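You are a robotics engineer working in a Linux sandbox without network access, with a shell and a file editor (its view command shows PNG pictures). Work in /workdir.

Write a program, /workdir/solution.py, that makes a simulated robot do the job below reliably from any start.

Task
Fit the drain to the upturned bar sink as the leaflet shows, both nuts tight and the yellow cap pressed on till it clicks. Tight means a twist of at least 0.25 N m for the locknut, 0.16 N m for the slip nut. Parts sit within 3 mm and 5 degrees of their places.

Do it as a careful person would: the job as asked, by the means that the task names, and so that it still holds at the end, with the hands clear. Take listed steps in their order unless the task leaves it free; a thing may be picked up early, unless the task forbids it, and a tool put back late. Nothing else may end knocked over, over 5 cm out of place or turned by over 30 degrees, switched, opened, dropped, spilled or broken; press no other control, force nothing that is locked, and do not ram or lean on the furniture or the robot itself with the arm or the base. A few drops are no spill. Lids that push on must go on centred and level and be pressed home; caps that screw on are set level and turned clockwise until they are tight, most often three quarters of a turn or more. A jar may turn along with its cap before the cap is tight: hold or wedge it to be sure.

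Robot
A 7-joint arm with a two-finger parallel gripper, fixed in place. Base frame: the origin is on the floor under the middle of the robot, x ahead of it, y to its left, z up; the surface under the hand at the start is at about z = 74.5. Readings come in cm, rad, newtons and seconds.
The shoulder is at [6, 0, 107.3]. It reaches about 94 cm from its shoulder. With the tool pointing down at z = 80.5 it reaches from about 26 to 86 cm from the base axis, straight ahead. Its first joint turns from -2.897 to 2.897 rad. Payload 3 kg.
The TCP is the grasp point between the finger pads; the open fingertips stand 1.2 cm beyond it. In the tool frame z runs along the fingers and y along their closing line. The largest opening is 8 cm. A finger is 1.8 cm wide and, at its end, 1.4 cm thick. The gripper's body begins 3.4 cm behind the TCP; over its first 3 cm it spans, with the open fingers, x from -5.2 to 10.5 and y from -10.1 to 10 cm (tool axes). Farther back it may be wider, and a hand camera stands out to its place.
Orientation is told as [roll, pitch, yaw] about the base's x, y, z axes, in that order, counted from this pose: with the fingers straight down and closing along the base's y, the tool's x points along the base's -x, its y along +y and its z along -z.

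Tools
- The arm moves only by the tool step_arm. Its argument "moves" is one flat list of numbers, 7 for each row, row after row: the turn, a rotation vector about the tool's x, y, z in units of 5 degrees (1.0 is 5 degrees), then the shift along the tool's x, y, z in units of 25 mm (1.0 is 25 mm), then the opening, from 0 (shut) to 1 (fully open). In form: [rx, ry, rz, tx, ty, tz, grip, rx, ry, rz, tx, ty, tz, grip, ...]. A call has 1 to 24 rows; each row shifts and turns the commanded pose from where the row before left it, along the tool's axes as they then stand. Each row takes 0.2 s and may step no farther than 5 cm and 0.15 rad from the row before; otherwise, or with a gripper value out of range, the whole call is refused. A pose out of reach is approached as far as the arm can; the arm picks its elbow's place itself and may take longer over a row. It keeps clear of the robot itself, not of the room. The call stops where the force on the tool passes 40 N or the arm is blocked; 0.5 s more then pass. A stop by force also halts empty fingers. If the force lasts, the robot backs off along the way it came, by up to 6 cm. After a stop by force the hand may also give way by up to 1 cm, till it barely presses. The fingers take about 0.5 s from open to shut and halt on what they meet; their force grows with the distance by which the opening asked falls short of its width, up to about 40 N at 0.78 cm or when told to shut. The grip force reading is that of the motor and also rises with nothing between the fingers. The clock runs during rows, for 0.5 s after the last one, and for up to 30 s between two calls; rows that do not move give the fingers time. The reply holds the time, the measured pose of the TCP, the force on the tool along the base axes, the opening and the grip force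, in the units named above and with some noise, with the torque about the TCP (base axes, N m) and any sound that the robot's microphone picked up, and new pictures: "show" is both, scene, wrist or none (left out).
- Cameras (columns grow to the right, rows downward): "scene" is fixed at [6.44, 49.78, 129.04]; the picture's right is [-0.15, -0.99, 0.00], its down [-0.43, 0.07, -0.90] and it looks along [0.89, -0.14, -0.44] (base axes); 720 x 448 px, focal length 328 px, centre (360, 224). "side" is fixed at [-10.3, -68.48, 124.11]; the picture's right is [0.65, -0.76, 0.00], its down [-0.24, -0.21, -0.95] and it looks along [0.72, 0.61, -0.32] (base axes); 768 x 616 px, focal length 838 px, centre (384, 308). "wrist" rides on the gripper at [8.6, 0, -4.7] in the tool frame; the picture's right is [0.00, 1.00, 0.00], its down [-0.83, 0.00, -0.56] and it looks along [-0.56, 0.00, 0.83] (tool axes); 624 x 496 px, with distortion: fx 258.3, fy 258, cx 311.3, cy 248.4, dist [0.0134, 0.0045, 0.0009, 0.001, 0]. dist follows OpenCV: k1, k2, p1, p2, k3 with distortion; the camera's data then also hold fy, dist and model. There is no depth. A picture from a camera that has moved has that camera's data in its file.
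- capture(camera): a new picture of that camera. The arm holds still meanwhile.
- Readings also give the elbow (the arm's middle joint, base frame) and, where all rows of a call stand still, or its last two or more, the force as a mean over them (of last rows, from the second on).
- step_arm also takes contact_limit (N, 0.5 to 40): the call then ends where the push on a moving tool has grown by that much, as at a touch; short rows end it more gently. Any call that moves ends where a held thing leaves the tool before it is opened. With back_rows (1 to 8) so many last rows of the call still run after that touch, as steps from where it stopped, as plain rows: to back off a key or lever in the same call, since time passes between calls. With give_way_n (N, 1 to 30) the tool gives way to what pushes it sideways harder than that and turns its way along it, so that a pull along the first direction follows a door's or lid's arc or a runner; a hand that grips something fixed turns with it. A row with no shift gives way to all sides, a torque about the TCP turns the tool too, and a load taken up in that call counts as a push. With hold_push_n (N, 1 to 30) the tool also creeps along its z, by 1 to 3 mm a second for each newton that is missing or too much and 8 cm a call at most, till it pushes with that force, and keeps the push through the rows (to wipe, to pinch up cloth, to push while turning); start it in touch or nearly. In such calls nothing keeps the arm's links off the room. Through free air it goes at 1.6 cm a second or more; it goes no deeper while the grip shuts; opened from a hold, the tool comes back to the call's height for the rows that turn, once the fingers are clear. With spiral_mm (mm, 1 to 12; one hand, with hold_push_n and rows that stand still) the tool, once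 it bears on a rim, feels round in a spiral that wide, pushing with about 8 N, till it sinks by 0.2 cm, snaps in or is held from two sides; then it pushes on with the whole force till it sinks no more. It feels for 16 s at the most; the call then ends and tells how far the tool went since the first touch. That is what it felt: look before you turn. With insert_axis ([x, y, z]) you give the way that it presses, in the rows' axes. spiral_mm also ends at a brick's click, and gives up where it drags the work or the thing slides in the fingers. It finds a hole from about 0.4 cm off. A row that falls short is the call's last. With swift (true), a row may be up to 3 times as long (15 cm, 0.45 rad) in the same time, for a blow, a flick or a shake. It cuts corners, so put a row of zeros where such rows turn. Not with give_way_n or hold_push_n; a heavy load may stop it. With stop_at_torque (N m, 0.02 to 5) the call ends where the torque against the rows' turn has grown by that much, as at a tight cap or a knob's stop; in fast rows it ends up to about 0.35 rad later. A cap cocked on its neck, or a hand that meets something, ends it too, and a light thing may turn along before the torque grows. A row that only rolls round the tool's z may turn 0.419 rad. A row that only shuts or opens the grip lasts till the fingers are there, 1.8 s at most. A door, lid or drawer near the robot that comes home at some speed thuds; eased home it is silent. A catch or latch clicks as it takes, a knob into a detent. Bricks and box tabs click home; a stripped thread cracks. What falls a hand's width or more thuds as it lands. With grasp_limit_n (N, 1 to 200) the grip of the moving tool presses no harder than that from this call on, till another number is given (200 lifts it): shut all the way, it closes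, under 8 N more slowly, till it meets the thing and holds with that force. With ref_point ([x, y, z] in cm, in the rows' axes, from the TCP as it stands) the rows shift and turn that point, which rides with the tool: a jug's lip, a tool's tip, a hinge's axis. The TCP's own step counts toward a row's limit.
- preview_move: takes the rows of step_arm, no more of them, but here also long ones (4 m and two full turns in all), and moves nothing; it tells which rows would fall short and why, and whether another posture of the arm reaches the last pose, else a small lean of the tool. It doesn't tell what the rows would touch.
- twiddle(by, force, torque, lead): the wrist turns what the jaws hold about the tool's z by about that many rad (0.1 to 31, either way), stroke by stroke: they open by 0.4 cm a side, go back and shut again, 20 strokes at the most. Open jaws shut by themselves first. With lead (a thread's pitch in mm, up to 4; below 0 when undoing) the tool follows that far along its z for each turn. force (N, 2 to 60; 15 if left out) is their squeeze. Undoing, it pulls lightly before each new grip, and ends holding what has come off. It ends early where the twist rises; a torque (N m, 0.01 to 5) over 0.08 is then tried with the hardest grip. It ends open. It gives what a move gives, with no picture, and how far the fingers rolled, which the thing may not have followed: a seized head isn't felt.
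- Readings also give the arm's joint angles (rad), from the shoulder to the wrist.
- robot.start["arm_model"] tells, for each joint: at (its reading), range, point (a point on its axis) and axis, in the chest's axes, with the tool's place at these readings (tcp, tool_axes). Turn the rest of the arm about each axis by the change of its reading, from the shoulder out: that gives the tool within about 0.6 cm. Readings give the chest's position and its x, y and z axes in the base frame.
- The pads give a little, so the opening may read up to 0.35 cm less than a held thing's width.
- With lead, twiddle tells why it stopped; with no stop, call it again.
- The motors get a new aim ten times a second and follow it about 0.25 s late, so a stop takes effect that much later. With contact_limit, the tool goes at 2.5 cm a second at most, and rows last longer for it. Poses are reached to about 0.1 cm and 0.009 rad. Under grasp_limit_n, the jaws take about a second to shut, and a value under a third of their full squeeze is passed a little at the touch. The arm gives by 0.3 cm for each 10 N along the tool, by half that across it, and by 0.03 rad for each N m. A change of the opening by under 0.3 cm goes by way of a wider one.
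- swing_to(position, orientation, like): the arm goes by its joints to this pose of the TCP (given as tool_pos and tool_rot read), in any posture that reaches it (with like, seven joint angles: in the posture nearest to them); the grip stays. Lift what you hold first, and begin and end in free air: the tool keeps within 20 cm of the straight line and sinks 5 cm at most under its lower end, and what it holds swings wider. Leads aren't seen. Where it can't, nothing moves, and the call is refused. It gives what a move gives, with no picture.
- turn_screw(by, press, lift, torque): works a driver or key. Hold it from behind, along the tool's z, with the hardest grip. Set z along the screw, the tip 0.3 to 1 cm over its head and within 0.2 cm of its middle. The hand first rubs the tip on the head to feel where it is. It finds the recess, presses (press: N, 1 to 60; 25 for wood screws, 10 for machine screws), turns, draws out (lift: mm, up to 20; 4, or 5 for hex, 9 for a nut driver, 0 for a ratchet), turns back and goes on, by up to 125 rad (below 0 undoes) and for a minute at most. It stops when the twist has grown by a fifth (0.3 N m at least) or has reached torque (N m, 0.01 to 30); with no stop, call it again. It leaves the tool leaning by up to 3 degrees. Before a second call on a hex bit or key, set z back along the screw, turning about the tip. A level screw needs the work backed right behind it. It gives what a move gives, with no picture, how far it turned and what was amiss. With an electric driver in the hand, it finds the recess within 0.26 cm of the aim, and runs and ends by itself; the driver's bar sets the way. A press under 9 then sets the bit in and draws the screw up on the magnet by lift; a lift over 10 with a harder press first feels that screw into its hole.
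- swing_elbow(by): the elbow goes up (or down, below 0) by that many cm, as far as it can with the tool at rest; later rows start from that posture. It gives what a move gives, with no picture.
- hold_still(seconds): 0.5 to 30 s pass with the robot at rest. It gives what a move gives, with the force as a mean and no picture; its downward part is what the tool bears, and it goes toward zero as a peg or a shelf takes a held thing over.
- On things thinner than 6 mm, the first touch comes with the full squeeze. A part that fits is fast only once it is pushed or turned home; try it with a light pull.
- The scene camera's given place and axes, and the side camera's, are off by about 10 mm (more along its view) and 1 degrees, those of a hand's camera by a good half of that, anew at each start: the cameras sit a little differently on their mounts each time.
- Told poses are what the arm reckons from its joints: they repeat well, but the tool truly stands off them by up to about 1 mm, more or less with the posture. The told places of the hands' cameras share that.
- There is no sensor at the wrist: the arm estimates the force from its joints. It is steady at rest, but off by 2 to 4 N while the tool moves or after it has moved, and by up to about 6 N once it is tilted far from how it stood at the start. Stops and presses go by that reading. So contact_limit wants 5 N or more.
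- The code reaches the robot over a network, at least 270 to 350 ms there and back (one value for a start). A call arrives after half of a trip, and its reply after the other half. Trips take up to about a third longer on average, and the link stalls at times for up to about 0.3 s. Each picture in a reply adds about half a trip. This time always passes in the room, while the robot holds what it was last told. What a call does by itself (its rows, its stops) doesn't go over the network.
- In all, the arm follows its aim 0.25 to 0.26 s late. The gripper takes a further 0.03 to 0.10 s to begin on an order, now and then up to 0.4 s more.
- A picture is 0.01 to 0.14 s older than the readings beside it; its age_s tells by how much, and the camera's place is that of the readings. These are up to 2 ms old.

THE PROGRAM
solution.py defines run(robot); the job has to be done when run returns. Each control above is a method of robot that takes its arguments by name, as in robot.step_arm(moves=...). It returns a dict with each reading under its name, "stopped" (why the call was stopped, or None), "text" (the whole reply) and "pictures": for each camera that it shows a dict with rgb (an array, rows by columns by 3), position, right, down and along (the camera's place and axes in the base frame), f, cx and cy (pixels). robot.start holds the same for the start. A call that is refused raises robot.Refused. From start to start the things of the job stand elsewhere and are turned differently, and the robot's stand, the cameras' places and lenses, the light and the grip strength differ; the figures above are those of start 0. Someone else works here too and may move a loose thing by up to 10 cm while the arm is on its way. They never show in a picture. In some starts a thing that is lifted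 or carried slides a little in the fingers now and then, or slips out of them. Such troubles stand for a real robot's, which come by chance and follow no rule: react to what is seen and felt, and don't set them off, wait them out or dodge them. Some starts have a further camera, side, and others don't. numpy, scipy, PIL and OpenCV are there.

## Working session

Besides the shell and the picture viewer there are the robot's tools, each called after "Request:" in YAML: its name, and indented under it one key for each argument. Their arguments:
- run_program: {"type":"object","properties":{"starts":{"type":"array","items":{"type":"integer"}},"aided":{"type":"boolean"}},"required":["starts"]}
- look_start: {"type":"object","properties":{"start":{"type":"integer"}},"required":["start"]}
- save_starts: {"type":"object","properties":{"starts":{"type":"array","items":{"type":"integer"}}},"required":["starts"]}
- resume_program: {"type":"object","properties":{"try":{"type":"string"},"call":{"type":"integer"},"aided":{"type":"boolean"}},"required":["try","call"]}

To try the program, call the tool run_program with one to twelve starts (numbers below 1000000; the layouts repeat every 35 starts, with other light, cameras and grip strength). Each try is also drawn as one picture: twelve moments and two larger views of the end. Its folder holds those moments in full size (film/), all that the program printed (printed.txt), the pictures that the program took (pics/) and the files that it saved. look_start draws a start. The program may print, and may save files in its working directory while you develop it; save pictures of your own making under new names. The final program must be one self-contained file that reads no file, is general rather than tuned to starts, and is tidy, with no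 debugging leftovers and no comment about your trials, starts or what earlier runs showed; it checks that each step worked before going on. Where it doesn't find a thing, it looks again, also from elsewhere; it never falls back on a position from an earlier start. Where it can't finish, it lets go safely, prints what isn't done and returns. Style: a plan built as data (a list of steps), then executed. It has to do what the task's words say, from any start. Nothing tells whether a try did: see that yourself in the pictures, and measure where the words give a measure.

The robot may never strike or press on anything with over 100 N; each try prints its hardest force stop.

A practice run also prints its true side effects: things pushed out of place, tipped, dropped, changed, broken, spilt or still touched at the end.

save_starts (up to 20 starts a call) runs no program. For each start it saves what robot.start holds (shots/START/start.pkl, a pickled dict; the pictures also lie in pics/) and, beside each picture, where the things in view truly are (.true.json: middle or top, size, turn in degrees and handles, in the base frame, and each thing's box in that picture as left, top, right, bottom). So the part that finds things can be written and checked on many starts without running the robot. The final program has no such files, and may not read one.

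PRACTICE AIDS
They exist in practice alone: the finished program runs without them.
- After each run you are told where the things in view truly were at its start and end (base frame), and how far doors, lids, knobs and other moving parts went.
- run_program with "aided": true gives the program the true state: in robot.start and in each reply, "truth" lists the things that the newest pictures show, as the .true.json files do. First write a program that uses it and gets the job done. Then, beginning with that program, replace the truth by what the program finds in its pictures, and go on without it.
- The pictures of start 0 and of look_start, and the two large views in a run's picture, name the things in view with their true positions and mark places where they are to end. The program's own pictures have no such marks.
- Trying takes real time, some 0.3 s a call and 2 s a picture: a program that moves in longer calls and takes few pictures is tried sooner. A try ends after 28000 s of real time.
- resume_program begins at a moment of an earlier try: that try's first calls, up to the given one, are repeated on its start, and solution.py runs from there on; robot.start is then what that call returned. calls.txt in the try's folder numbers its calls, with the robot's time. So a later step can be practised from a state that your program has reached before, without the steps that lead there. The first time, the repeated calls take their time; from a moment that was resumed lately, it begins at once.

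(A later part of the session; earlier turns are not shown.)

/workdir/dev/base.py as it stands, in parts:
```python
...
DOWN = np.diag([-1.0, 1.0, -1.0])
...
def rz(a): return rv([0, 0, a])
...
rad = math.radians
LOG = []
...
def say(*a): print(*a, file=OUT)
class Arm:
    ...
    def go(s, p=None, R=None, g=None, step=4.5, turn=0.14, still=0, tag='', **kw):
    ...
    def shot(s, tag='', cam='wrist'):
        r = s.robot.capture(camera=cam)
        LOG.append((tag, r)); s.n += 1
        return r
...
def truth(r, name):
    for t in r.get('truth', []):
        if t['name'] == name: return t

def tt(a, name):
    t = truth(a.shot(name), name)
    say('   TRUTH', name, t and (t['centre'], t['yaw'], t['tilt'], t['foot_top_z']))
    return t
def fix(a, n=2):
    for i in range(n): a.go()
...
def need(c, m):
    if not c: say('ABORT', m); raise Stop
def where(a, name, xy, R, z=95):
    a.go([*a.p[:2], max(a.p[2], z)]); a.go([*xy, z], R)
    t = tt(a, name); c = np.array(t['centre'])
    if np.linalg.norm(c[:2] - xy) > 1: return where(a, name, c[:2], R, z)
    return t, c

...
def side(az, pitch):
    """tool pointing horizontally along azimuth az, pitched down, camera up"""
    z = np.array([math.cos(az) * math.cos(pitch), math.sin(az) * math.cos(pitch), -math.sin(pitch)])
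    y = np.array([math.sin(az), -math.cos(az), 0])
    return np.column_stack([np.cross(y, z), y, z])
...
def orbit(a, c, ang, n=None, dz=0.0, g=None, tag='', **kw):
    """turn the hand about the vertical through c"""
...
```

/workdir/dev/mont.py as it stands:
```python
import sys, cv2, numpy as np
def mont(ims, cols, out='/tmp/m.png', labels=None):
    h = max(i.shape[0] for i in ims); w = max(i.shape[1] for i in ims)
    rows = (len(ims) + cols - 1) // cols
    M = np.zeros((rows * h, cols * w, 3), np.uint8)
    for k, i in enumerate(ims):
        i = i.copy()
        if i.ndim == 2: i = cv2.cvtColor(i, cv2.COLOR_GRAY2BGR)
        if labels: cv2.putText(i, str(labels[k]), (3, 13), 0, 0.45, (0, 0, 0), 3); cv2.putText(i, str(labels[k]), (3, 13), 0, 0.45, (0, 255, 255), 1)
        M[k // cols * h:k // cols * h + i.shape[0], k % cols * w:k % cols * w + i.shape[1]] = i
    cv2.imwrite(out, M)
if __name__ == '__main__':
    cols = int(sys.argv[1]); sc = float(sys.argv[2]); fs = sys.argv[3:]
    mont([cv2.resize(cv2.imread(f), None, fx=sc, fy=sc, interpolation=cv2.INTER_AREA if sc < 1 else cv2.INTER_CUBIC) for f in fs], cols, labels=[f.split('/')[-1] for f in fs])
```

Request:
resume_program:
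  try: "011_start0"
  call: 123
  aided: true

```text
start 0: the program ran to its end; ended at 345 s after 19 calls; force stops 1, the hardest at 40 N; side effects: drain sink is still touched; picture: runs/013_start0/film.png
truly, at the start (base frame, cm): rubber gasket middle [59.5, 12.0, 76.6], turned -90.0 degrees; friction ring middle [69.0, 12.0, 76.6], turned -90.0 degrees; flanged washer middle [67.6, -35.8, 76.3], turned 136.0 degrees; tailpiece middle [75.2, -37.3, 79.9], turned 100.0 degrees; locknut middle [46.9, 5.1, 75.0], turned -107.0 degrees; slip nut middle [50.3, -21.1, 75.4], turned -10.0 degrees; test cap middle [59.3, -37.2, 76.5], turned 70.0 degrees
truly, at the end (base frame, cm): tailpiece middle [67.0, -6.9, 94.4], turned 101.0 degrees; locknut middle [67.0, -7.0, 87.5], turned 119.0 degrees; slip nut middle [67.0, -7.0, 90.6], turned -11.0 degrees; test cap middle [59.3, -37.2, 76.5], turned 70.0 degrees; bar sink middle [67.0, -7.0, 82.9], turned -92.0 degrees; sink jig board middle [67.0, -7.0, 75.7], turned -90.0 degrees; drain leaflet middle [93.4, 26.0, 87.8], turned -92.0 degrees
```

```bash
/workdir/dev/o | cut -c1-330; cd $(ls -d /workdir/runs/* | tail -1)/pics; python3 -c "
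import cv2,sys,glob
sys.path.insert(0,'/workdir/dev')
from mont import mont
fs=sorted(glob.glob('*_side.png')); w=sorted(glob.glob('*_wrist.png'))
mont([cv2.resize(cv2.imread(f),(620,496),interpolation=cv2.INTER_AREA) for f in fs[-8:-7]+fs[-2:-1]+w[-1:]],3)"
```

```text
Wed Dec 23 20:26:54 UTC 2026
/workdir/runs/013_start0
[1] pre t=315.9 p=[65.34, -16.72, 106.08] rot=[-0.005, -0.001, -1.749] F=[-2.1, 1.4, -0.2] T=[-0.3, -0.13, -0.2] w=7.22 gf=0.0
[-0.089, 0.222, -0.201, 1.812, 0.047, 1.119, 1.443] [20.58, -2.89, 136.4]
[2] pitch t=319.2 p=[65.35, -16.77, 106.03] rot=[0.021, 1.429, -1.717] F=[1.2, 0.7, 2.7] T=[-0.38, 0.03, -0.01] w=7.22 gf=0.0
[-0.581, 0.578, -0.045, 1.592, 1.206, 1.866, 0.876] [26.01, -13.6, 129.29]
[3] low t=326.2 p=[65.95, -12.84, 91.37] rot=[0.014, 1.429, -1.733] F=[0.6, 0.4, 3.7] T=[-0.56, -0.14, -0.08] w=7.22 gf=0.0
   TRUTH slip nut ([67.0, -7.0, 90.6], -10.0, 0, [89.7, 91.5])
[6] in t=330.6 p=[66.95, -7.27, 90.75] rot=[0.007, 1.438, -1.74] F=[0.5, -2.9, 3.1] T=[-0.23, 0.0, 0.05] w=7.22 gf=0.0
   TRUTH slip nut ([67.0, -7.0, 90.6], -10.0, 0, [89.7, 91.5])
[9] orbit 25 t=333.4 p=[67.01, -7.34, 90.76] rot=[-0.025, 1.436, -1.339] F=[0.3, 0.2, 1.6] T=[-0.34, -0.17, 0.02] w=7.22 gf=0.1
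[-0.459, 1.009, 0.044, 1.229, 0.97, 1.981, 0.744] [34.09, -13.49, 117.19]
[11] orbit -25 t=335.6 p=[66.84, -7.32, 90.77] rot=[-0.042, 1.435, -1.791] F=[2.3, -1.0, 3.6] T=[-0.28, 0.11, 0.16] w=7.22 gf=0.0
[-0.485, 0.742, 0.035, 1.717, 1.251, 1.623, 0.663] [30.41, -12.61, 124.99]
[13] orbit -25 t=337.9 p=[66.77, -7.28, 90.66] rot=[-0.044, 1.442, -2.229] F=[0.9, -0.5, 2.9] T=[-0.3, -0.1, 0.01] w=7.22 gf=0.1
[-0.466, 0.559, 0.045, 2.053, 1.653, 1.344, 0.539] [27.41, -10.31, 129.7]
[15] orbit -25 t=340.3 p=[66.66, -7.09, 90.7] rot=[-0.028, 1.443, -2.653] F=[0.7, 0.1, 3.2] T=[0.01, 0.16, -0.02] w=7.22 gf=0.1
[-0.435, 0.431, 0.115, 2.267, 2.187, 1.127, 0.337] [25.1, -7.79, 132.61]
[17] orbit -25 t=342.6 p=[66.64, -6.95, 90.72] rot=[-0.007, 1.436, -3.068] F=[-0.6, -0.2, 5.4] T=[-0.17, 0.52, -0.07] w=7.22 gf=0.0
[-0.361, 0.368, 0.176, 2.361, 2.831, 1.019, 0.066] [24.21, -5.31, 133.9]
[19] orbit -25 t=344.5 p=[66.63, -7.05, 90.51] rot=[0.03, 1.404, -3.058] F=[-1.2, 0.3, 5.3] T=[-0.04, 0.3, 0.0] w=7.22 gf=0.2 stopped in row 1: the force on the tool passed its limit at 40 N (the readings are from after the stop); the commanded pose is now the measured one
[-0.614, 0.396, 0.428, 2.344, 2.848, 0.944, -0.038] [23.59, -8.18, 133.61]
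ABORT orbit
```

View /tmp/m.png

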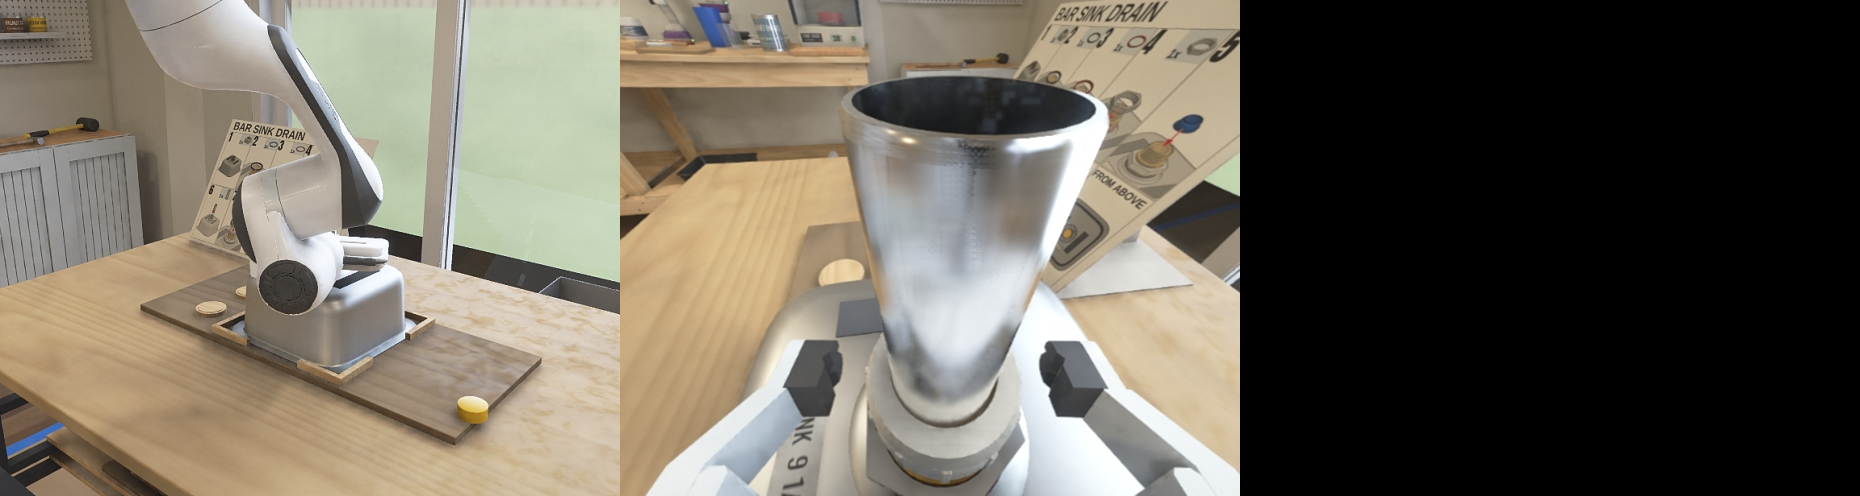

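```bash
cd /workdir; cat > dev/e5.py <<'EOF'
def seq(a, robot):
    D = np.array([67., -7.]); name = 'slip nut'; a.g = 0.8
    az = rad(90); z = 90.6
    R = side(az, rad(8)); c = np.array([*D, z])
    a.go(c - R[:, 2] * 0.35, R); 
    last = None; still = 0
    for k in range(30):
        c = np.array([*D, z])
        a.go(c - R[:, 2] * 0.35, R); fix(a, 1)
        r0 = a.go(g=0, still=3, grasp_limit_n=12)
        r = orbit(a, D, rad(-65), dz=-0.05, n=10)
        need(not r['stopped'], 'orbit')
        r1 = a.go(still=2)
        r2 = a.go(g=0.8, still=2)
        t = truth(a.shot(), name); s = truth(LOG[-1][1], 'bar sink')
        say(k, 'w', r0['width'], 'Tz', r0['wrist_torque'][2], r['wrist_torque'][2], r1['wrist_torque'][2], r2['wrist_torque'][2], 'F', r1['ft_force'], r2['ft_force'], 'nut', t['centre'], t['yaw'], t['tilt'], 'sink', s and (s['centre'], s['yaw']))
        z = t['centre'][2]
        if last is not None and abs((t['yaw'] - last + 180) % 360 - 180) < 15: still += 1
        last = t['yaw']
        orbit(a, D, rad(65))
        if still >= 3: break
EOF
cat dev/base.py dev/e5.py > solution.py
```

```text
(no output)
```

Request:
resume_program:
  try: "013_start0"
  call: 130
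  aided: true

```text
start 0: the program ran to its end; ended at 641 s after 185 calls; force stops 17, the hardest at 50 N; side effects: drain sink is still touched; picture: runs/014_start0/film.png
truly, at the start (base frame, cm): rubber gasket middle [59.5, 12.0, 76.6], turned -90.0 degrees; friction ring middle [69.0, 12.0, 76.6], turned -90.0 degrees; flanged washer middle [67.6, -35.8, 76.3], turned 136.0 degrees; tailpiece middle [75.2, -37.3, 79.9], turned 100.0 degrees; locknut middle [46.9, 5.1, 75.0], turned -107.0 degrees; slip nut middle [50.3, -21.1, 75.4], turned -10.0 degrees; test cap middle [59.3, -37.2, 76.5], turned 70.0 degrees
truly, at the end (base frame, cm): rubber gasket middle [67.3, -7.0, 86.6], turned -93.0 degrees; friction ring middle [67.3, -7.0, 86.9], turned -93.0 degrees; tailpiece middle [67.3, -7.0, 94.4], turned 100.0 degrees; locknut middle [67.3, -7.0, 87.5], turned 119.0 degrees; slip nut middle [67.3, -7.0, 89.9], turned -11.0 degrees; test cap middle [59.4, -37.2, 76.5], turned 69.0 degrees; bar sink middle [67.3, -7.0, 82.9], turned -93.0 degrees; sink jig board middle [67.3, -7.0, 75.7], turned -90.0 degrees; drain leaflet middle [93.4, 26.0, 87.8], turned -92.0 degrees
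```

```bash
/workdir/dev/o | cut -c1-230
```

```text
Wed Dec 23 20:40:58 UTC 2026
/workdir/runs/014_start0
0 w 4.75 Tz -0.01 -0.06 -0.08 -0.11 F [1.7, -2.8, 2.9] [-0.1, -0.8, 3.6] nut [67.0, -7.0, 90.5] -76.0 0 sink ([67.0, -7.0, 82.9], -92.0)
1 w 4.77 Tz 0.03 -0.01 -0.01 0.11 F [2.3, -1.7, 11.2] [1.8, -2.0, 8.5] nut [67.0, -7.0, 90.5] -142.0 0 sink ([67.0, -7.0, 82.9], -92.0)
2 w 4.78 Tz 0.22 0.07 -0.03 -0.12 F [4.0, -2.0, 9.3] [3.6, -0.9, 10.7] nut [67.0, -7.0, 90.4] 151.0 0 sink ([67.0, -7.0, 82.9], -92.0)
3 w 4.78 Tz -0.34 0.32 0.29 0.08 F [-2.7, -1.6, 16.1] [0.9, -2.5, 14.8] nut [67.0, -7.0, 90.4] 83.0 0 sink ([67.0, -7.0, 82.9], -92.0)
4 w 4.78 Tz -0.43 0.72 0.58 0.0 F [-0.4, 1.0, 24.9] [0.0, -0.6, 25.1] nut [67.1, -7.0, 90.4] 17.0 0 sink ([67.1, -7.0, 82.9], -92.0)
[41]  t=398.8 p=[66.81, -7.0, 90.62] rot=[-0.14, 1.394, -2.328] F=[-1.6, -1.8, 3.1] T=[-0.27, -0.09, 0.06] w=6.44 gf=0.1 stopped in row 5: the force on the tool passed its limit at 40 N (the readings are from after the stop); the 
5 w 4.82 Tz -0.34 0.51 0.5 0.05 F [-2.8, -0.4, 20.1] [0.1, 0.1, 19.8] nut [67.1, -7.0, 90.3] -43.0 0 sink ([67.1, -7.0, 82.9], -92.0)
6 w 4.81 Tz -0.51 1.17 1.16 0.14 F [-5.3, -4.0, 34.8] [-2.7, -4.7, 31.8] nut [67.2, -7.0, 90.3] -101.0 0 sink ([67.2, -7.0, 82.9], -92.0)
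[57]  t=424.4 p=[66.58, -6.99, 90.51] rot=[-0.142, 1.391, -2.691] F=[0.6, -1.0, 5.0] T=[-0.29, 0.35, 0.0] w=6.37 gf=0.0 stopped in row 3: the force on the tool passed its limit at 40 N (the readings are from after the stop); the c
7 w 4.75 Tz -0.75 0.71 0.66 0.04 F [-1.3, -2.5, 24.9] [2.1, -3.3, 22.3] nut [67.2, -7.0, 90.3] -164.0 0 sink ([67.2, -7.0, 82.9], -92.0)
[68]  t=443.2 p=[67.07, -7.26, 90.52] rot=[-0.053, 1.413, -1.629] F=[-0.5, -0.5, 3.4] T=[-0.38, -0.07, -0.07] w=5.98 gf=0.0 stopped in row 2: the force on the tool passed its limit at 42 N (the readings are from after the stop); t
8 w 5.98 Tz -0.07 0.19 0.24 -0.06 F [2.7, -0.3, 10.1] [2.8, 3.0, 9.6] nut [67.2, -7.0, 90.2] 153.0 0 sink ([67.2, -7.0, 82.9], -92.0)
9 w 4.78 Tz -0.86 0.93 0.99 0.44 F [1.6, -3.2, 29.5] [2.7, -3.9, 29.0] nut [67.2, -7.0, 90.2] 89.0 0 sink ([67.2, -7.0, 82.9], -92.0)
[81]  t=464.8 p=[66.57, -6.67, 90.58] rot=[-0.189, 1.391, -2.644] F=[1.1, 0.9, 4.3] T=[-0.28, 0.06, -0.12] w=6.38 gf=0.1 stopped in row 4: the force on the tool passed its limit at 40 N (the readings are from after the stop); the 
10 w 4.8 Tz -0.71 1.24 1.25 0.15 F [-8.2, -2.5, 32.4] [-7.4, -4.7, 33.0] nut [67.3, -7.0, 90.2] 38.0 0 sink ([67.3, -7.0, 82.9], -92.0)
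[89]  t=477.9 p=[66.62, -7.07, 90.54] rot=[-0.141, 1.386, -2.648] F=[0.6, 0.9, 5.5] T=[-0.32, 0.45, -0.03] w=6.37 gf=0.0 stopped in row 3: the force on the tool passed its limit at 40 N (the readings are from after the stop); the 
11 w 4.85 Tz -0.82 0.95 0.82 0.56 F [4.0, -5.5, 29.3] [4.6, -7.7, 29.3] nut [67.3, -7.0, 90.1] -25.0 0 sink ([67.3, -7.0, 82.9], -92.0)
[97]  t=491.0 p=[66.51, -6.68, 90.51] rot=[-0.192, 1.4, -2.7] F=[0.7, 2.0, 5.9] T=[-0.46, 0.29, -0.31] w=6.36 gf=0.0 stopped in row 3: the force on the tool passed its limit at 40 N (the readings are from after the stop); the comm
[100]  t=495.8 p=[66.99, -7.62, 90.45] rot=[-0.046, 1.4, -1.63] F=[0.9, -0.8, 3.3] T=[-0.32, -0.13, 0.01] w=5.76 gf=0.0 stopped in row 3: the force on the tool passed its limit at 40 N (the readings are from after the stop); the c
12 w 5.76 Tz 0.01 -0.01 0.07 0.0 F [2.3, -0.5, 8.9] [1.2, -1.6, 9.8] nut [67.3, -7.0, 90.1] -74.0 0 sink ([67.3, -7.0, 82.9], -91.0)
[108]  t=508.9 p=[67.0, -7.49, 90.43] rot=[-0.038, 1.402, -1.618] F=[1.9, -1.5, 3.9] T=[-0.38, 0.13, 0.07] w=5.75 gf=0.0 stopped in row 2: the force on the tool passed its limit at 40 N (the readings are from after the stop); the 
13 w 5.75 Tz 0.07 -0.11 -0.09 0.19 F [3.7, -0.2, 7.6] [3.2, -2.3, 6.3] nut [67.3, -7.0, 90.1] -118.0 0 sink ([67.3, -7.0, 82.9], -91.0)
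[116]  t=521.7 p=[67.02, -7.43, 90.43] rot=[-0.045, 1.4, -1.625] F=[0.7, -0.5, 4.8] T=[-0.63, -0.09, -0.08] w=5.84 gf=0.1 stopped in row 3: the force on the tool passed its limit at 40 N (the readings are from after the stop); the
14 w 5.84 Tz -0.08 0.03 -0.02 -0.07 F [3.4, -0.3, 8.7] [4.4, 0.3, 8.8] nut [67.2, -7.0, 90.0] -166.0 0 sink ([67.2, -7.0, 82.9], -92.0)
[124]  t=534.7 p=[67.04, -7.49, 90.41] rot=[-0.073, 1.398, -1.648] F=[1.7, 0.7, 3.2] T=[-0.42, -0.08, -0.04] w=5.82 gf=0.1 stopped in row 3: the force on the tool passed its limit at 44 N (the readings are from after the stop); th
15 w 5.82 Tz -0.04 0.16 0.13 0.03 F [1.8, -1.1, 11.3] [2.0, 0.0, 8.2] nut [67.3, -7.0, 90.0] 146.0 0 sink ([67.3, -7.0, 82.9], -92.0)
[132]  t=548.2 p=[66.99, -7.48, 90.5] rot=[-0.016, 1.401, -1.597] F=[2.2, 1.2, 4.2] T=[-0.33, 0.09, 0.21] w=6.07 gf=0.1 stopped in row 2: the force on the tool passed its limit at 49 N (the readings are from after the stop); the c
16 w 6.07 Tz 0.21 -0.18 -0.23 0.03 F [2.0, 1.4, 8.0] [2.7, -1.5, 10.4] nut [67.3, -7.0, 90.0] 103.0 0 sink ([67.3, -7.0, 82.9], -92.0)
[140]  t=561.5 p=[66.98, -7.64, 90.39] rot=[-0.047, 1.391, -1.634] F=[1.6, -1.2, 3.5] T=[-0.33, 0.12, 0.21] w=5.82 gf=0.1 stopped in row 2: the force on the tool passed its limit at 47 N (the readings are from after the stop); the
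17 w 5.82 Tz 0.21 0.16 0.11 0.05 F [4.2, -1.8, 8.0] [2.7, -0.3, 7.3] nut [67.3, -6.9, 89.9] 56.0 0 sink ([67.3, -6.9, 82.9], -92.0)
[148]  t=574.2 p=[67.06, -7.42, 90.42] rot=[-0.023, 1.391, -1.597] F=[0.9, -0.3, 4.3] T=[-0.55, -0.2, -0.05] w=5.84 gf=0.1 stopped in row 2: the force on the tool passed its limit at 46 N (the readings are from after the stop); th
18 w 5.84 Tz -0.05 0.07 0.05 0.1 F [2.4, 0.2, 12.1] [3.2, -1.2, 10.7] nut [67.4, -7.0, 89.9] 11.0 0 sink ([67.4, -7.0, 82.9], -92.0)
[155]  t=586.5 p=[66.98, -7.45, 90.37] rot=[-0.04, 1.389, -1.62] F=[0.0, -0.1, 4.6] T=[-0.69, -0.12, -0.18] w=6.45 gf=0.1 stopped in row 1: the force on the tool passed its limit at 40 N (the readings are from after the stop); the
19 w 4.73 Tz -0.18 -0.05 -0.02 -0.29 F [0.3, 2.0, 8.9] [0.3, 1.8, 9.9] nut [67.3, -6.9, 89.9] -11.0 0 sink ([67.3, -6.9, 82.9], -93.0)
[164]  t=602.6 p=[67.07, -7.63, 90.4] rot=[-0.045, 1.384, -1.623] F=[0.4, -0.6, 4.5] T=[-0.56, -0.11, -0.12] w=5.84 gf=0.0 stopped in row 2: the force on the tool passed its limit at 46 N (the readings are from after the stop); th
20 w 5.84 Tz -0.12 0.12 0.11 -0.17 F [2.4, 0.5, 10.8] [2.4, -0.9, 9.1] nut [67.3, -7.0, 89.9] -11.0 0 sink ([67.3, -7.0, 82.9], -93.0)
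[172]  t=615.9 p=[66.99, -7.6, 90.42] rot=[-0.016, 1.384, -1.598] F=[0.5, 0.8, 4.4] T=[-0.28, -0.23, -0.08] w=6.15 gf=0.0 stopped in row 2: the force on the tool passed its limit at 50 N (the readings are from after the stop); the
21 w 6.15 Tz -0.08 0.1 0.1 0.13 F [3.8, -3.4, 8.1] [3.0, -2.2, 8.2] nut [67.3, -7.0, 89.9] -11.0 0 sink ([67.3, -7.0, 82.9], -93.0)
[179]  t=628.4 p=[67.01, -7.61, 90.38] rot=[-0.04, 1.393, -1.623] F=[-0.4, 0.1, 2.9] T=[-0.45, -0.08, -0.07] w=6.44 gf=0.1 stopped in row 1: the force on the tool passed its limit at 40 N (the readings are from after the stop); th
22 w 4.73 Tz 0.02 0.29 0.19 -0.05 F [-1.8, 2.9, 10.9] [0.0, 0.9, 10.2] nut [67.3, -7.0, 89.9] -11.0 0 sink ([67.3, -7.0, 82.9], -93.0)
```

```bash
cd /workdir
cat > dev/e6.py <<'EOF'
def seq(a, robot):
    a.g = 0.9
    a.go(a.p - a.R[:, 2] * 8 + [0, 0, 3]); a.go(a.p + [0, 0, 14]); a.go([60, -20, 108], side(rad(90), rad(90))); a.go([60, -20, 108], DOWN, g=0)
    a.go([67, -7, 106]); t = tt(a, 'tailpiece'); D = np.array(t['centre'][:2])
    for x, y in [(x, 0) for x in (-7.2, -6.6, -6, -5.4, -4.8, -4.2, -3.6, 4, 4.6, 5.2, 6, 7, 8, 9, 10, 11, 11.8, 12.4)] + [(x, 7) for x in (-6.6, -6, -5.4, -4.8, -4.2, -3.6, 3.6, 4.2, 4.8, 5.4)] + [(x, -7) for x in (-6, -4.8, -3.6, 4.8)] + [(0, 10.8), (0, 11.4), (0, 12), (9, 2.6), (9, 3.3), (9, 4)]:
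        xy = D + [x, -y]
        a.go([*a.p[:2], 101]); a.go([*xy, 101]); a.go([*xy, 96.5]); 
        r = a.go([*xy, 89.5], contact_limit=5, step=0.5)
        say('   probe', x, y, 'touch' if r['stopped'] else 'free', round(98.7 - r['tool_pos'][2], 2))
    a.go([*a.p[:2], 101]); tt(a, 'tailpiece')
EOF
cat dev/base.py dev/e6.py > solution.py; tail -3 runs/014_start0/calls.txt
```

```text
313 637.7 s step_arm
314 638.0 s capture
315 640.9 s step_arm
```

Request:
resume_program:
  try: "013_start0"
  call: 130
  aided: true

```text
start 0: the program ran to its end; ended at 612 s after 160 calls; force stops 0; side effects: none; picture: runs/015_start0/film.png
truly, at the start (base frame, cm): rubber gasket middle [59.5, 12.0, 76.6], turned -90.0 degrees; friction ring middle [69.0, 12.0, 76.6], turned -90.0 degrees; flanged washer middle [67.6, -35.8, 76.3], turned 136.0 degrees; tailpiece middle [75.2, -37.3, 79.9], turned 100.0 degrees; locknut middle [46.9, 5.1, 75.0], turned -107.0 degrees; slip nut middle [50.3, -21.1, 75.4], turned -10.0 degrees; test cap middle [59.3, -37.2, 76.5], turned 70.0 degrees
truly, at the end (base frame, cm): rubber gasket middle [67.1, -7.0, 86.6], turned -92.0 degrees; friction ring middle [67.0, -7.0, 86.9], turned -92.0 degrees; tailpiece middle [67.1, -7.0, 94.4], turned 101.0 degrees; locknut middle [67.0, -7.0, 87.5], turned 119.0 degrees; slip nut middle [67.0, -7.0, 90.6], turned -10.0 degrees; test cap middle [59.3, -37.2, 76.5], turned 70.0 degrees; bar sink middle [67.0, -7.0, 82.9], turned -92.0 degrees; sink jig board middle [67.0, -7.0, 75.7], turned -90.0 degrees; drain leaflet middle [93.4, 26.0, 87.8], turned -92.0 degrees
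```

```bash
/workdir/dev/o | grep -v TOUCH | cut -c1-150 | sed 's/   probe//' | tr '\n' ';'
```

```text
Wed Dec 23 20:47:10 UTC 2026;/workdir/runs/015_start0;   TRUTH tailpiece ([67.0, -6.9, 94.4], 101.0, 0, [90.2, 98.7]); -7.2 0 free 9.23; -6.6 0 touch 4.6; -6 0 touch 4.62; -5.4 0 touch 4.62; -4.8 0 touch 4.62; -4.2 0 touch 4.61; -3.6 0 touch 4.64; 4 0 touch 7.89; 4.6 0 touch 7.64; 5.2 0 touch 7.35; 6 0 touch 7.06; 7 0 touch 5.61; 8 0 touch 4.95; 9 0 touch 5.37; 10 0 touch 5.25; 11 0 touch 5.55; 11.8 0 free 9.27; 12.4 0 free 9.27; -6.6 7 free 9.24; -6 7 touch 5.38; -5.4 7 free 9.25; -4.8 7 free 9.38; -4.2 7 free 9.22; -3.6 7 free 9.29; 3.6 7 free 9.25; 4.2 7 free 9.19; 4.8 7 free 9.23; 5.4 7 free 9.25; -6 -7 free 9.16; -4.8 -7 free 9.24; -3.6 -7 touch 8.0; 4.8 -7 free 9.13; 0 10.8 touch 3.58; 0 11.4 touch 4.07; 0 12 free 9.24; 9 2.6 touch 5.11; 9 3.3 free 9.32; 9 4 free 9.27;   TRUTH tailpiece ([67.1, -7.0, 94.4], 101.0, 0, [90.2, 98.7]);
```

```bash
cd /workdir
cat > dev/e6.py <<'EOF'
def seq(a, robot):
    a.g = 0.9; name = 'locknut'
    a.go(g=1, still=1); a.go(a.p + [0, 0, 0.2])
    t = tt(a, name); D = np.array(t['centre'][:2])
    R = rz(rad((t['yaw'] + 90 + 30) % 60 - 30)) @ DOWN
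    a.go([*D, 88.7], R); fix(a, 1)
    r = a.go(g=0, still=4, grasp_limit_n=200, tag='grip')
    for k in range(26):
        r = a.go(a.p, rz(rad(-1.5)) @ a.R, still=2)
        s = a.shot(); t = truth(s, name); b = truth(s, 'bar sink'); j = truth(s, 'sink jig board')
        say(k, round(math.degrees(r['tool_rot'][2]), 1), r['wrist_torque'][2], r['ft_force'], r['width'], t['yaw'], t['centre'], b and b['yaw'], j and j['yaw'])
    a.go(g=1, still=2, tag='open')
EOF
cat dev/base.py dev/e6.py > solution.py
```

```text
(no output)
```

Request:
resume_program:
  try: "010_start0"
  call: 60
  aided: true

```text
start 0: the program ran to its end; ended at 282 s after 59 calls; force stops 0; side effects: none; picture: runs/016_start0/film.png
truly, at the start (base frame, cm): rubber gasket middle [59.5, 12.0, 76.6], turned -90.0 degrees; friction ring middle [69.0, 12.0, 76.6], turned -90.0 degrees; flanged washer middle [67.6, -35.8, 76.3], turned 136.0 degrees; tailpiece middle [75.2, -37.3, 79.9], turned 100.0 degrees; locknut middle [46.9, 5.1, 75.0], turned -107.0 degrees; slip nut middle [50.3, -21.1, 75.4], turned -10.0 degrees; test cap middle [59.3, -37.2, 76.5], turned 70.0 degrees
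truly, at the end (base frame, cm): rubber gasket middle [66.2, -6.9, 86.6], turned -98.0 degrees; friction ring middle [66.1, -6.9, 86.9], turned -102.0 degrees; flanged washer middle [66.1, -35.7, 76.3], turned 135.0 degrees; tailpiece middle [73.6, -37.4, 79.9], turned 99.0 degrees; locknut middle [66.1, -6.9, 87.5], turned 106.0 degrees; slip nut middle [49.8, -21.0, 75.4], turned -11.0 degrees; test cap middle [57.7, -36.9, 76.5], turned 68.0 degrees; bar sink middle [66.1, -6.9, 82.9], turned -94.0 degrees; sink jig board middle [66.1, -6.9, 75.7], turned -92.0 degrees; drain leaflet middle [93.4, 26.0, 87.8], turned -92.0 degrees
```

```bash
/workdir/dev/o | cut -c1-250
```

```text
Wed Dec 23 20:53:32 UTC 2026
/workdir/runs/016_start0
   TRUTH locknut ([67.0, -7.0, 87.5], 119.0, 0, [87.0, 88.0])
[6] grip t=227.8 p=[67.01, -7.01, 88.73] rot=[0.002, 0.0, 0.506] F=[-1.6, 0.3, 1.0] T=[0.1, -0.12, 0.21] w=5.62 gf=39.9
0 28.5 0.1 [-0.6, 0.9, 4.4] 5.62 119.0 [67.0, -7.0, 87.5] -92.0 -90.0
1 26.6 0.42 [-1.4, 0.1, 2.5] 5.63 118.0 [67.0, -7.0, 87.5] -93.0 -90.0
2 24.9 1.16 [-2.0, 3.5, 1.4] 5.64 118.0 [67.0, -7.0, 87.5] -93.0 -90.0
3 22.9 1.16 [-1.3, 1.8, 1.3] 5.69 117.0 [67.0, -7.0, 87.5] -93.0 -90.0
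4 21.8 1.33 [-2.5, 3.1, 1.6] 5.72 116.0 [67.0, -7.0, 87.5] -93.0 -90.0
5 20.2 1.25 [-4.6, 3.8, 1.4] 5.76 116.0 [67.0, -7.0, 87.5] -93.0 -90.0
6 18.4 1.19 [-2.5, 1.4, 1.0] 5.81 115.0 [67.0, -7.0, 87.5] -93.0 -90.0
7 17.1 0.85 [-5.8, 4.1, -0.4] 5.84 114.0 [67.0, -7.0, 87.5] -93.0 -90.0
8 15.6 1.01 [-5.3, 3.5, 1.4] 5.88 114.0 [67.0, -7.0, 87.5] -93.0 -90.0
9 14.0 1.42 [-1.7, 2.7, -0.5] 5.92 113.0 [67.0, -7.0, 87.5] -93.0 -90.0
10 12.8 1.59 [-2.7, 3.3, 1.6] 5.95 113.0 [67.0, -7.0, 87.5] -93.0 -90.0
11 11.3 1.45 [-3.7, 2.7, 2.8] 6.01 112.0 [67.0, -7.0, 87.5] -93.0 -90.0
12 9.5 1.24 [-2.5, 4.0, 2.1] 6.06 111.0 [67.0, -7.0, 87.5] -93.0 -90.0
13 8.1 1.82 [-3.1, 1.2, 2.5] 6.11 111.0 [67.0, -7.0, 87.5] -93.0 -90.0
14 6.8 1.31 [-5.4, 2.0, 1.1] 6.15 110.0 [67.0, -7.0, 87.5] -93.0 -90.0
15 5.5 1.49 [-4.2, 0.7, 0.0] 6.2 110.0 [67.0, -7.0, 87.5] -93.0 -90.0
16 1.5 0.98 [-0.7, 1.5, 2.6] 6.31 109.0 [67.0, -7.0, 87.5] -93.0 -90.0
17 1.3 0.51 [3.0, 0.2, 0.1] 6.27 109.0 [66.8, -7.0, 87.5] -93.0 -90.0
18 1.2 0.88 [5.9, 0.1, -1.7] 6.24 108.0 [66.7, -7.0, 87.5] -93.0 -91.0
19 -1.1 1.01 [1.7, 1.6, -2.2] 6.27 108.0 [66.6, -7.0, 87.5] -93.0 -91.0
20 -2.4 0.51 [0.8, 0.3, -2.2] 6.29 107.0 [66.6, -7.0, 87.5] -93.0 -91.0
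21 -4.1 0.8 [-0.7, -0.7, -0.8] 6.31 107.0 [66.4, -7.0, 87.5] -94.0 -91.0
22 -5.9 0.83 [1.1, -1.9, -1.9] 6.32 107.0 [66.4, -7.0, 87.5] -94.0 -91.0
23 -6.9 0.51 [1.4, -1.7, 0.2] 6.31 106.0 [66.3, -7.0, 87.5] -94.0 -91.0
24 -8.8 0.6 [2.8, -2.1, 1.5] 6.29 106.0 [66.2, -6.9, 87.5] -94.0 -92.0
25 -9.7 0.49 [4.0, -2.5, 1.8] 6.28 106.0 [66.2, -6.9, 87.5] -94.0 -92.0
[59] open t=281.9 p=[66.75, -6.82, 88.66] rot=[0.0, 0.003, -0.202] F=[-1.3, -0.5, 1.3] T=[-0.12, -0.16, 0.04] w=7.96 gf=0.1
```

```bash
cd /workdir; cat > dev/e5.py <<'EOF'
def seq(a, robot):
    D = np.array([67., -7.]); name = 'slip nut'; a.g = 0.8
    az = rad(95); z = 90.6; P = rad(25)
    R = side(az, P); c = np.array([*D, z])
    pre = c - R[:, 2] * 8 + [0, 0, 12]
    a.go(pre, side(az, rad(90))); a.go(pre, R)
    r = a.go(c - R[:, 2] * 8, R, contact_limit=8); need(not r['stopped'], 'low')
    r = a.go(c - R[:, 2] * 0.35, R, contact_limit=8, step=0.5, tag='in'); need(not r['stopped'], 'in')
    last = None; still = 0; F = 12
    for k in range(30):
        c = np.array([*D, z])
        a.go(c - R[:, 2] * 0.35, R)
        r0 = a.go(g=0, still=3, grasp_limit_n=F)
        if not still:
            r = orbit(a, D, rad(-75), dz=-0.04, n=12); Ts = [r['wrist_torque'][2]]
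            need(not r['stopped'], 'orbit')
        else:
            Ts = []
            for i in range(8):
                r = orbit(a, D, rad(-2), n=2); Ts.append(r['wrist_torque'][2])
                need(not r['stopped'], 'orbit')
        r2 = a.go(g=0.8, still=1)
        t = truth(a.shot(), name); s = truth(LOG[-1][1], 'bar sink'); j = truth(LOG[-1][1], 'sink jig board')
        say(k, 'w', r0['width'], r0['grasp_force'], 'Tz', r0['wrist_torque'][2], Ts, r2['wrist_torque'][2], 'F', r['ft_force'], r2['ft_force'], 'nut', t['centre'], t['yaw'], 'sink', s and (s['centre'][:2], s['yaw']), j and (j['centre'][:2], j['yaw']))
        z = t['centre'][2]
        if still: F = [12, 6, 12, 20, 30, 40, 40][still]
        if still or (last is not None and abs((t['yaw'] - last + 180) % 360 - 180) < 60): still += 1
        last = t['yaw']
        r = orbit(a, D, rad(75 if len(Ts) == 1 else 16)); need(not r['stopped'], 'back')
        if still >= 7: break
EOF
cat dev/base.py dev/e5.py > solution.py
```

```text
(no output)
```

Request:
resume_program:
  try: "011_start0"
  call: 123
  aided: true

```text
start 0: the program ran to its end; ended at 594 s after 172 calls; force stops 0; side effects: none; picture: runs/017_start0/film.png
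truly, at the start (base frame, cm): rubber gasket middle [59.5, 12.0, 76.6], turned -90.0 degrees; friction ring middle [69.0, 12.0, 76.6], turned -90.0 degrees; flanged washer middle [67.6, -35.8, 76.3], turned 136.0 degrees; tailpiece middle [75.2, -37.3, 79.9], turned 100.0 degrees; locknut middle [46.9, 5.1, 75.0], turned -107.0 degrees; slip nut middle [50.3, -21.1, 75.4], turned -10.0 degrees; test cap middle [59.3, -37.2, 76.5], turned 70.0 degrees
truly, at the end (base frame, cm): rubber gasket middle [67.1, -7.1, 86.6], turned -92.0 degrees; friction ring middle [67.0, -7.1, 86.9], turned -93.0 degrees; flanged washer middle [67.0, -7.0, 90.5], turned 135.0 degrees; tailpiece middle [67.1, -7.0, 94.4], turned 100.0 degrees; locknut middle [67.0, -7.0, 87.5], turned 119.0 degrees; slip nut middle [67.0, -7.0, 89.9], turned -11.0 degrees; test cap middle [59.3, -37.2, 76.5], turned 70.0 degrees; bar sink middle [67.0, -7.0, 82.9], turned -93.0 degrees; sink jig board middle [67.0, -7.0, 75.7], turned -90.0 degrees; drain leaflet middle [93.4, 26.0, 87.8], turned -92.0 degrees
```

```bash
/workdir/dev/o | cut -c1-250
```

```text
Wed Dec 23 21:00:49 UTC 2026
/workdir/runs/017_start0
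[4] in t=327.9 p=[67.0, -7.28, 90.73] rot=[-0.008, 1.136, -1.489] F=[1.8, -2.0, 2.6] T=[-0.24, 0.04, 0.13] w=6.37 gf=0.1
0 w 4.78 8.0 Tz -0.03 [-0.12] 0.0 F [-2.6, 3.1, 3.2] [0.3, -1.4, 3.3] nut [67.1, -7.0, 90.5] -85.0 sink ([67.1, -7.0], -92.0) ([67.0, -7.0], -90.0)
1 w 4.81 8.5 Tz 0.01 [-0.02] -0.2 F [2.3, -2.4, 2.8] [0.5, 0.2, 3.3] nut [67.0, -7.0, 90.5] -159.0 sink ([67.0, -7.0], -92.0) ([67.0, -7.0], -90.0)
2 w 4.78 7.0 Tz 0.04 [-0.22] -0.19 F [0.6, 1.4, 3.6] [-0.4, -0.3, 5.1] nut [67.0, -7.0, 90.4] 125.0 sink ([67.0, -7.0], -92.0) ([67.0, -7.0], -90.0)
3 w 4.77 7.7 Tz 0.29 [-0.03] -0.2 F [0.9, -2.7, 4.3] [0.3, 0.4, 4.9] nut [67.1, -7.0, 90.4] 53.0 sink ([67.1, -7.0], -92.0) ([67.0, -7.0], -90.0)
4 w 4.81 6.3 Tz 0.06 [-0.03] -0.06 F [1.1, 1.5, 4.3] [-0.2, 0.4, 4.4] nut [67.0, -7.0, 90.3] -22.0 sink ([67.0, -7.0], -92.0) ([67.0, -7.0], -90.0)
5 w 4.81 8.6 Tz -0.18 [0.06] 0.23 F [3.2, -0.8, 3.0] [-0.4, -1.9, 2.7] nut [67.0, -7.0, 90.3] -97.0 sink ([67.0, -7.0], -92.0) ([67.0, -7.0], -90.0)
6 w 4.75 5.2 Tz 0.13 [-0.01] -0.1 F [1.3, -4.1, 3.8] [1.4, 0.0, 3.7] nut [67.0, -7.0, 90.3] -172.0 sink ([67.0, -7.0], -92.0) ([67.0, -7.0], -90.0)
7 w 4.8 6.6 Tz 0.18 [0.0] 0.01 F [1.6, 0.6, 3.7] [1.3, -0.2, 4.0] nut [67.0, -7.0, 90.2] 114.0 sink ([67.0, -7.0], -92.0) ([67.0, -7.0], -90.0)
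8 w 4.8 9.1 Tz 0.05 [0.09] -0.04 F [1.6, 1.7, 3.5] [1.0, -1.3, 3.9] nut [67.1, -7.0, 90.2] 38.0 sink ([67.1, -7.0], -92.0) ([67.0, -7.0], -90.0)
9 w 4.75 5.0 Tz 0.21 [-0.01] -0.01 F [1.3, -0.2, 2.6] [1.1, -1.0, 3.3] nut [67.1, -7.0, 90.1] -37.0 sink ([67.1, -7.0], -92.0) ([67.0, -7.0], -90.0)
10 w 4.8 6.0 Tz 0.14 [-0.01] 0.1 F [3.1, -1.2, 3.3] [1.4, -0.2, 4.1] nut [67.0, -7.0, 90.1] -112.0 sink ([67.0, -7.0], -92.0) ([67.0, -7.0], -90.0)
11 w 4.81 9.0 Tz -0.07 [-0.15] -0.06 F [0.8, 2.4, 3.6] [0.3, 0.4, 4.6] nut [67.1, -7.0, 90.0] 173.0 sink ([67.1, -7.0], -92.0) ([67.0, -7.0], -90.0)
12 w 4.73 12.3 Tz 0.15 [0.18] -0.09 F [4.0, 0.6, 2.1] [1.2, 0.2, 3.3] nut [67.0, -7.0, 90.0] 98.0 sink ([67.0, -7.0], -92.0) ([67.0, -7.0], -90.0)
13 w 4.8 6.2 Tz 0.06 [-0.02] 0.01 F [3.7, -0.2, 2.9] [1.1, -0.5, 2.1] nut [67.0, -7.0, 89.9] 24.0 sink ([67.0, -7.0], -92.0) ([67.0, -7.0], -90.0)
14 w 4.8 8.4 Tz 0.16 [-0.03] -0.23 F [4.1, -2.5, 2.5] [0.6, 0.1, 2.8] nut [67.0, -7.0, 89.9] -11.0 sink ([67.0, -7.0], -93.0) ([67.0, -7.0], -90.0)
15 w 4.78 9.4 Tz -0.21 [0.07, 0.0, 0.15, 0.27, 0.25, 0.13, 0.1, 0.19] 0.01 F [3.3, 0.6, 2.2] [1.2, -1.7, 2.3] nut [67.0, -7.0, 89.9] -11.0 sink ([67.0, -7.0], -93.0) ([67.0, -7.0], -90.0)
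16 w 4.8 10.5 Tz -0.02 [-0.02, 0.38, 0.4, 0.54, 0.16, 0.47, 0.33, 0.22] 0.11 F [2.7, 0.9, 1.9] [1.7, -1.0, 0.7] nut [67.0, -7.0, 89.9] -11.0 sink ([67.0, -7.0], -93.0) ([67.0, -7.0], -90.0)
17 w 4.78 6.9 Tz 0.06 [0.31, 0.3, 0.44, 0.17, 0.31, 0.53, 0.49, 0.54] 0.26 F [-1.8, -1.0, 2.4] [2.6, -1.5, 1.5] nut [67.0, -7.0, 89.9] -11.0 sink ([67.0, -7.0], -93.0) ([67.0, -7.0], -90.0)
18 w 4.76 20.0 Tz 0.09 [0.22, 0.38, 0.7, 0.64, 0.57, 0.73, 0.57, 0.61] 0.19 F [0.6, 3.7, 2.9] [1.2, 0.7, 1.3] nut [67.0, -7.0, 89.9] -11.0 sink ([67.0, -7.0], -93.0) ([67.0, -7.0], -90.0)
19 w 4.75 26.6 Tz -0.02 [0.63, 0.46, 0.67, 0.78, 0.85, 0.73, 0.7, 0.55] 0.08 F [3.8, -1.3, 1.2] [2.1, 0.1, 2.8] nut [67.0, -7.0, 89.9] -11.0 sink ([67.0, -7.0], -93.0) ([67.0, -7.0], -90.0)
20 w 4.73 39.6 Tz -0.04 [0.56, 0.99, 0.98, 1.26, 1.17, 1.02, 0.73, 0.78] 0.13 F [3.7, 0.8, 1.7] [1.9, -1.7, 4.2] nut [67.0, -7.0, 89.9] -11.0 sink ([67.0, -7.0], -93.0) ([67.0, -7.0], -90.0)
```

```bash
cd /workdir
tail -1 runs/017_start0/calls.txt; cat > dev/e5.py <<'EOF'
def seq(a, robot):
    D = np.array([67., -7.]); name = 'test cap'; a.g = 0.8
    a.go(a.p - a.R[:, 2] * 6); a.go(a.p + [0, 0, 10]); a.go([62, -20, 106], side(rad(90), rad(90))); 
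    t, c = where(a, name, [59.3, -37.2], rz(rad(-30)) @ DOWN, 104); xy = c[:2]
    a.go([*xy, 80], g=0.75); a.go([*xy, 77.2], step=1, tag='at'); fix(a, 1)
    r = a.go(g=0, grasp_limit_n=15, still=6, tag='grip'); need(r['width'] > 3.5, 'grip'); tt(a, name)
    a.go([*xy, 103]); a.go([*D, 103]); a.go([*D, 101], step=1); fix(a, 1); tt(a, name)
    a.go([*D, 97.5], contact_limit=6, step=0.2, tag='down'); tt(a, name)
    a.go(g=0.75, still=3, tag='open'); tt(a, name); a.go([*D, 103]); a.go(g=0, still=3)
    a.go([*D, 98], contact_limit=6, step=0.2, tag='touch'); tt(a, name)
    z = a.p[2]
    for k in range(1, 12):
        r = a.go([*D, z - 0.15 * k], tag='press'); t = tt(a, name)
        if r['stopped'] or r['ft_force'][2] > 34: break
    a.go([*D, 104]); tt(a, name); tt(a, 'tailpiece')
EOF
cat dev/base.py dev/e5.py > solution.py
```

```text
295 593.5 s step_arm
```

Request:
resume_program:
  try: "017_start0"
  call: 295
  aided: true

```text
start 0: the program ran to its end; ended at 642 s after 37 calls; force stops 1, the hardest at 40 N; side effects: none; picture: runs/018_start0/film.png
truly, at the start (base frame, cm): rubber gasket middle [59.5, 12.0, 76.6], turned -90.0 degrees; friction ring middle [69.0, 12.0, 76.6], turned -90.0 degrees; flanged washer middle [67.6, -35.8, 76.3], turned 136.0 degrees; tailpiece middle [75.2, -37.3, 79.9], turned 100.0 degrees; locknut middle [46.9, 5.1, 75.0], turned -107.0 degrees; slip nut middle [50.3, -21.1, 75.4], turned -10.0 degrees; test cap middle [59.3, -37.2, 76.5], turned 70.0 degrees
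truly, at the end (base frame, cm): rubber gasket middle [67.1, -7.1, 86.6], turned -92.0 degrees; friction ring middle [67.0, -7.1, 86.9], turned -93.0 degrees; tailpiece middle [67.1, -7.0, 94.4], turned 99.0 degrees; locknut middle [67.1, -7.0, 87.5], turned 119.0 degrees; slip nut middle [67.1, -7.0, 89.9], turned -11.0 degrees; test cap middle [59.8, -35.5, 76.5], turned 76.0 degrees; bar sink middle [67.1, -7.0, 82.9], turned -93.0 degrees; sink jig board middle [67.1, -7.0, 75.7], turned -90.0 degrees
```

```bash
/workdir/dev/o | sed -e 's/rot=.*F=/F=/; s/T=.*w=/w=/' | cut -c1-200
```

```text
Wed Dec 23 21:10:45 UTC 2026
/workdir/runs/018_start0
   TRUTH test cap ([59.3, -37.2, 76.5], 70.0, 0, [75.7, 77.4])
[8] at t=606.4 p=[59.21, -37.17, 77.17] F=[-2.1, -1.1, 2.6] w=6.04 gf=0.1
[10] grip t=609.8 p=[59.26, -37.23, 77.23] F=[-2.0, -0.5, 1.3] w=3.78 gf=12.4
   TRUTH test cap ([59.3, -37.2, 76.6], 70.0, 0, [75.7, 77.4])
[12]  t=612.5 p=[59.48, -37.3, 99.29] F=[-3.0, -0.5, 0.9] w=1.98 gf=0.1 stopped in row 6: the held thing left the tool; the commanded pose is now the measured one
   TRUTH test cap ([59.8, -35.5, 76.5], 76.0, 0, [75.7, 77.4])
[17] down t=620.4 p=[67.05, -7.0, 99.89] F=[-2.1, 0.6, 2.5] w=0.0 gf=11.4 stopped in row 9: TOUCH
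   TRUTH test cap ([59.8, -35.5, 76.5], 76.0, 0, [75.7, 77.4])
[19] open t=623.1 p=[67.05, -6.99, 99.84] F=[-1.6, -1.0, 3.5] w=6.03 gf=0.1
   TRUTH test cap ([59.8, -35.5, 76.5], 76.0, 0, [75.7, 77.4])
[23] touch t=631.0 p=[67.0, -7.03, 99.86] F=[-1.7, 0.2, 2.4] w=0.0 gf=30.7 stopped in row 20: TOUCH
   TRUTH test cap ([59.8, -35.5, 76.5], 76.0, 0, [75.7, 77.4])
[25] press t=632.6 p=[67.01, -7.03, 99.86] F=[-3.3, 0.2, 5.4] w=0.0 gf=31.1
   TRUTH test cap ([59.8, -35.5, 76.5], 76.0, 0, [75.7, 77.4])
[27] press t=634.3 p=[67.01, -7.03, 99.85] F=[-4.1, 1.1, 8.6] w=0.0 gf=30.9
   TRUTH test cap ([59.8, -35.5, 76.5], 76.0, 0, [75.7, 77.4])
[29] press t=636.0 p=[67.04, -7.01, 99.84] F=[-5.7, -0.1, 17.8] w=0.0 gf=31.2
   TRUTH test cap ([59.8, -35.5, 76.5], 76.0, 0, [75.7, 77.4])
[31] press t=637.6 p=[67.0, -7.03, 99.82] F=[-6.3, -1.4, 27.9] w=0.0 gf=31.1
   TRUTH test cap ([59.8, -35.5, 76.5], 76.0, 0, [75.7, 77.4])
[33] press t=639.5 p=[67.1, -7.01, 99.86] F=[-2.7, 0.1, 7.2] w=0.0 gf=0.0 stopped in row 1: the force on the tool passed its limit at 40 N (the readings are from after the stop); the commanded pose is
   TRUTH test cap ([59.8, -35.5, 76.5], 76.0, 0, [75.7, 77.4])
   TRUTH test cap ([59.8, -35.5, 76.5], 76.0, 0, [75.7, 77.4])
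   TRUTH tailpiece ([67.1, -7.0, 94.4], 99.0, 0, [90.2, 98.7])
```

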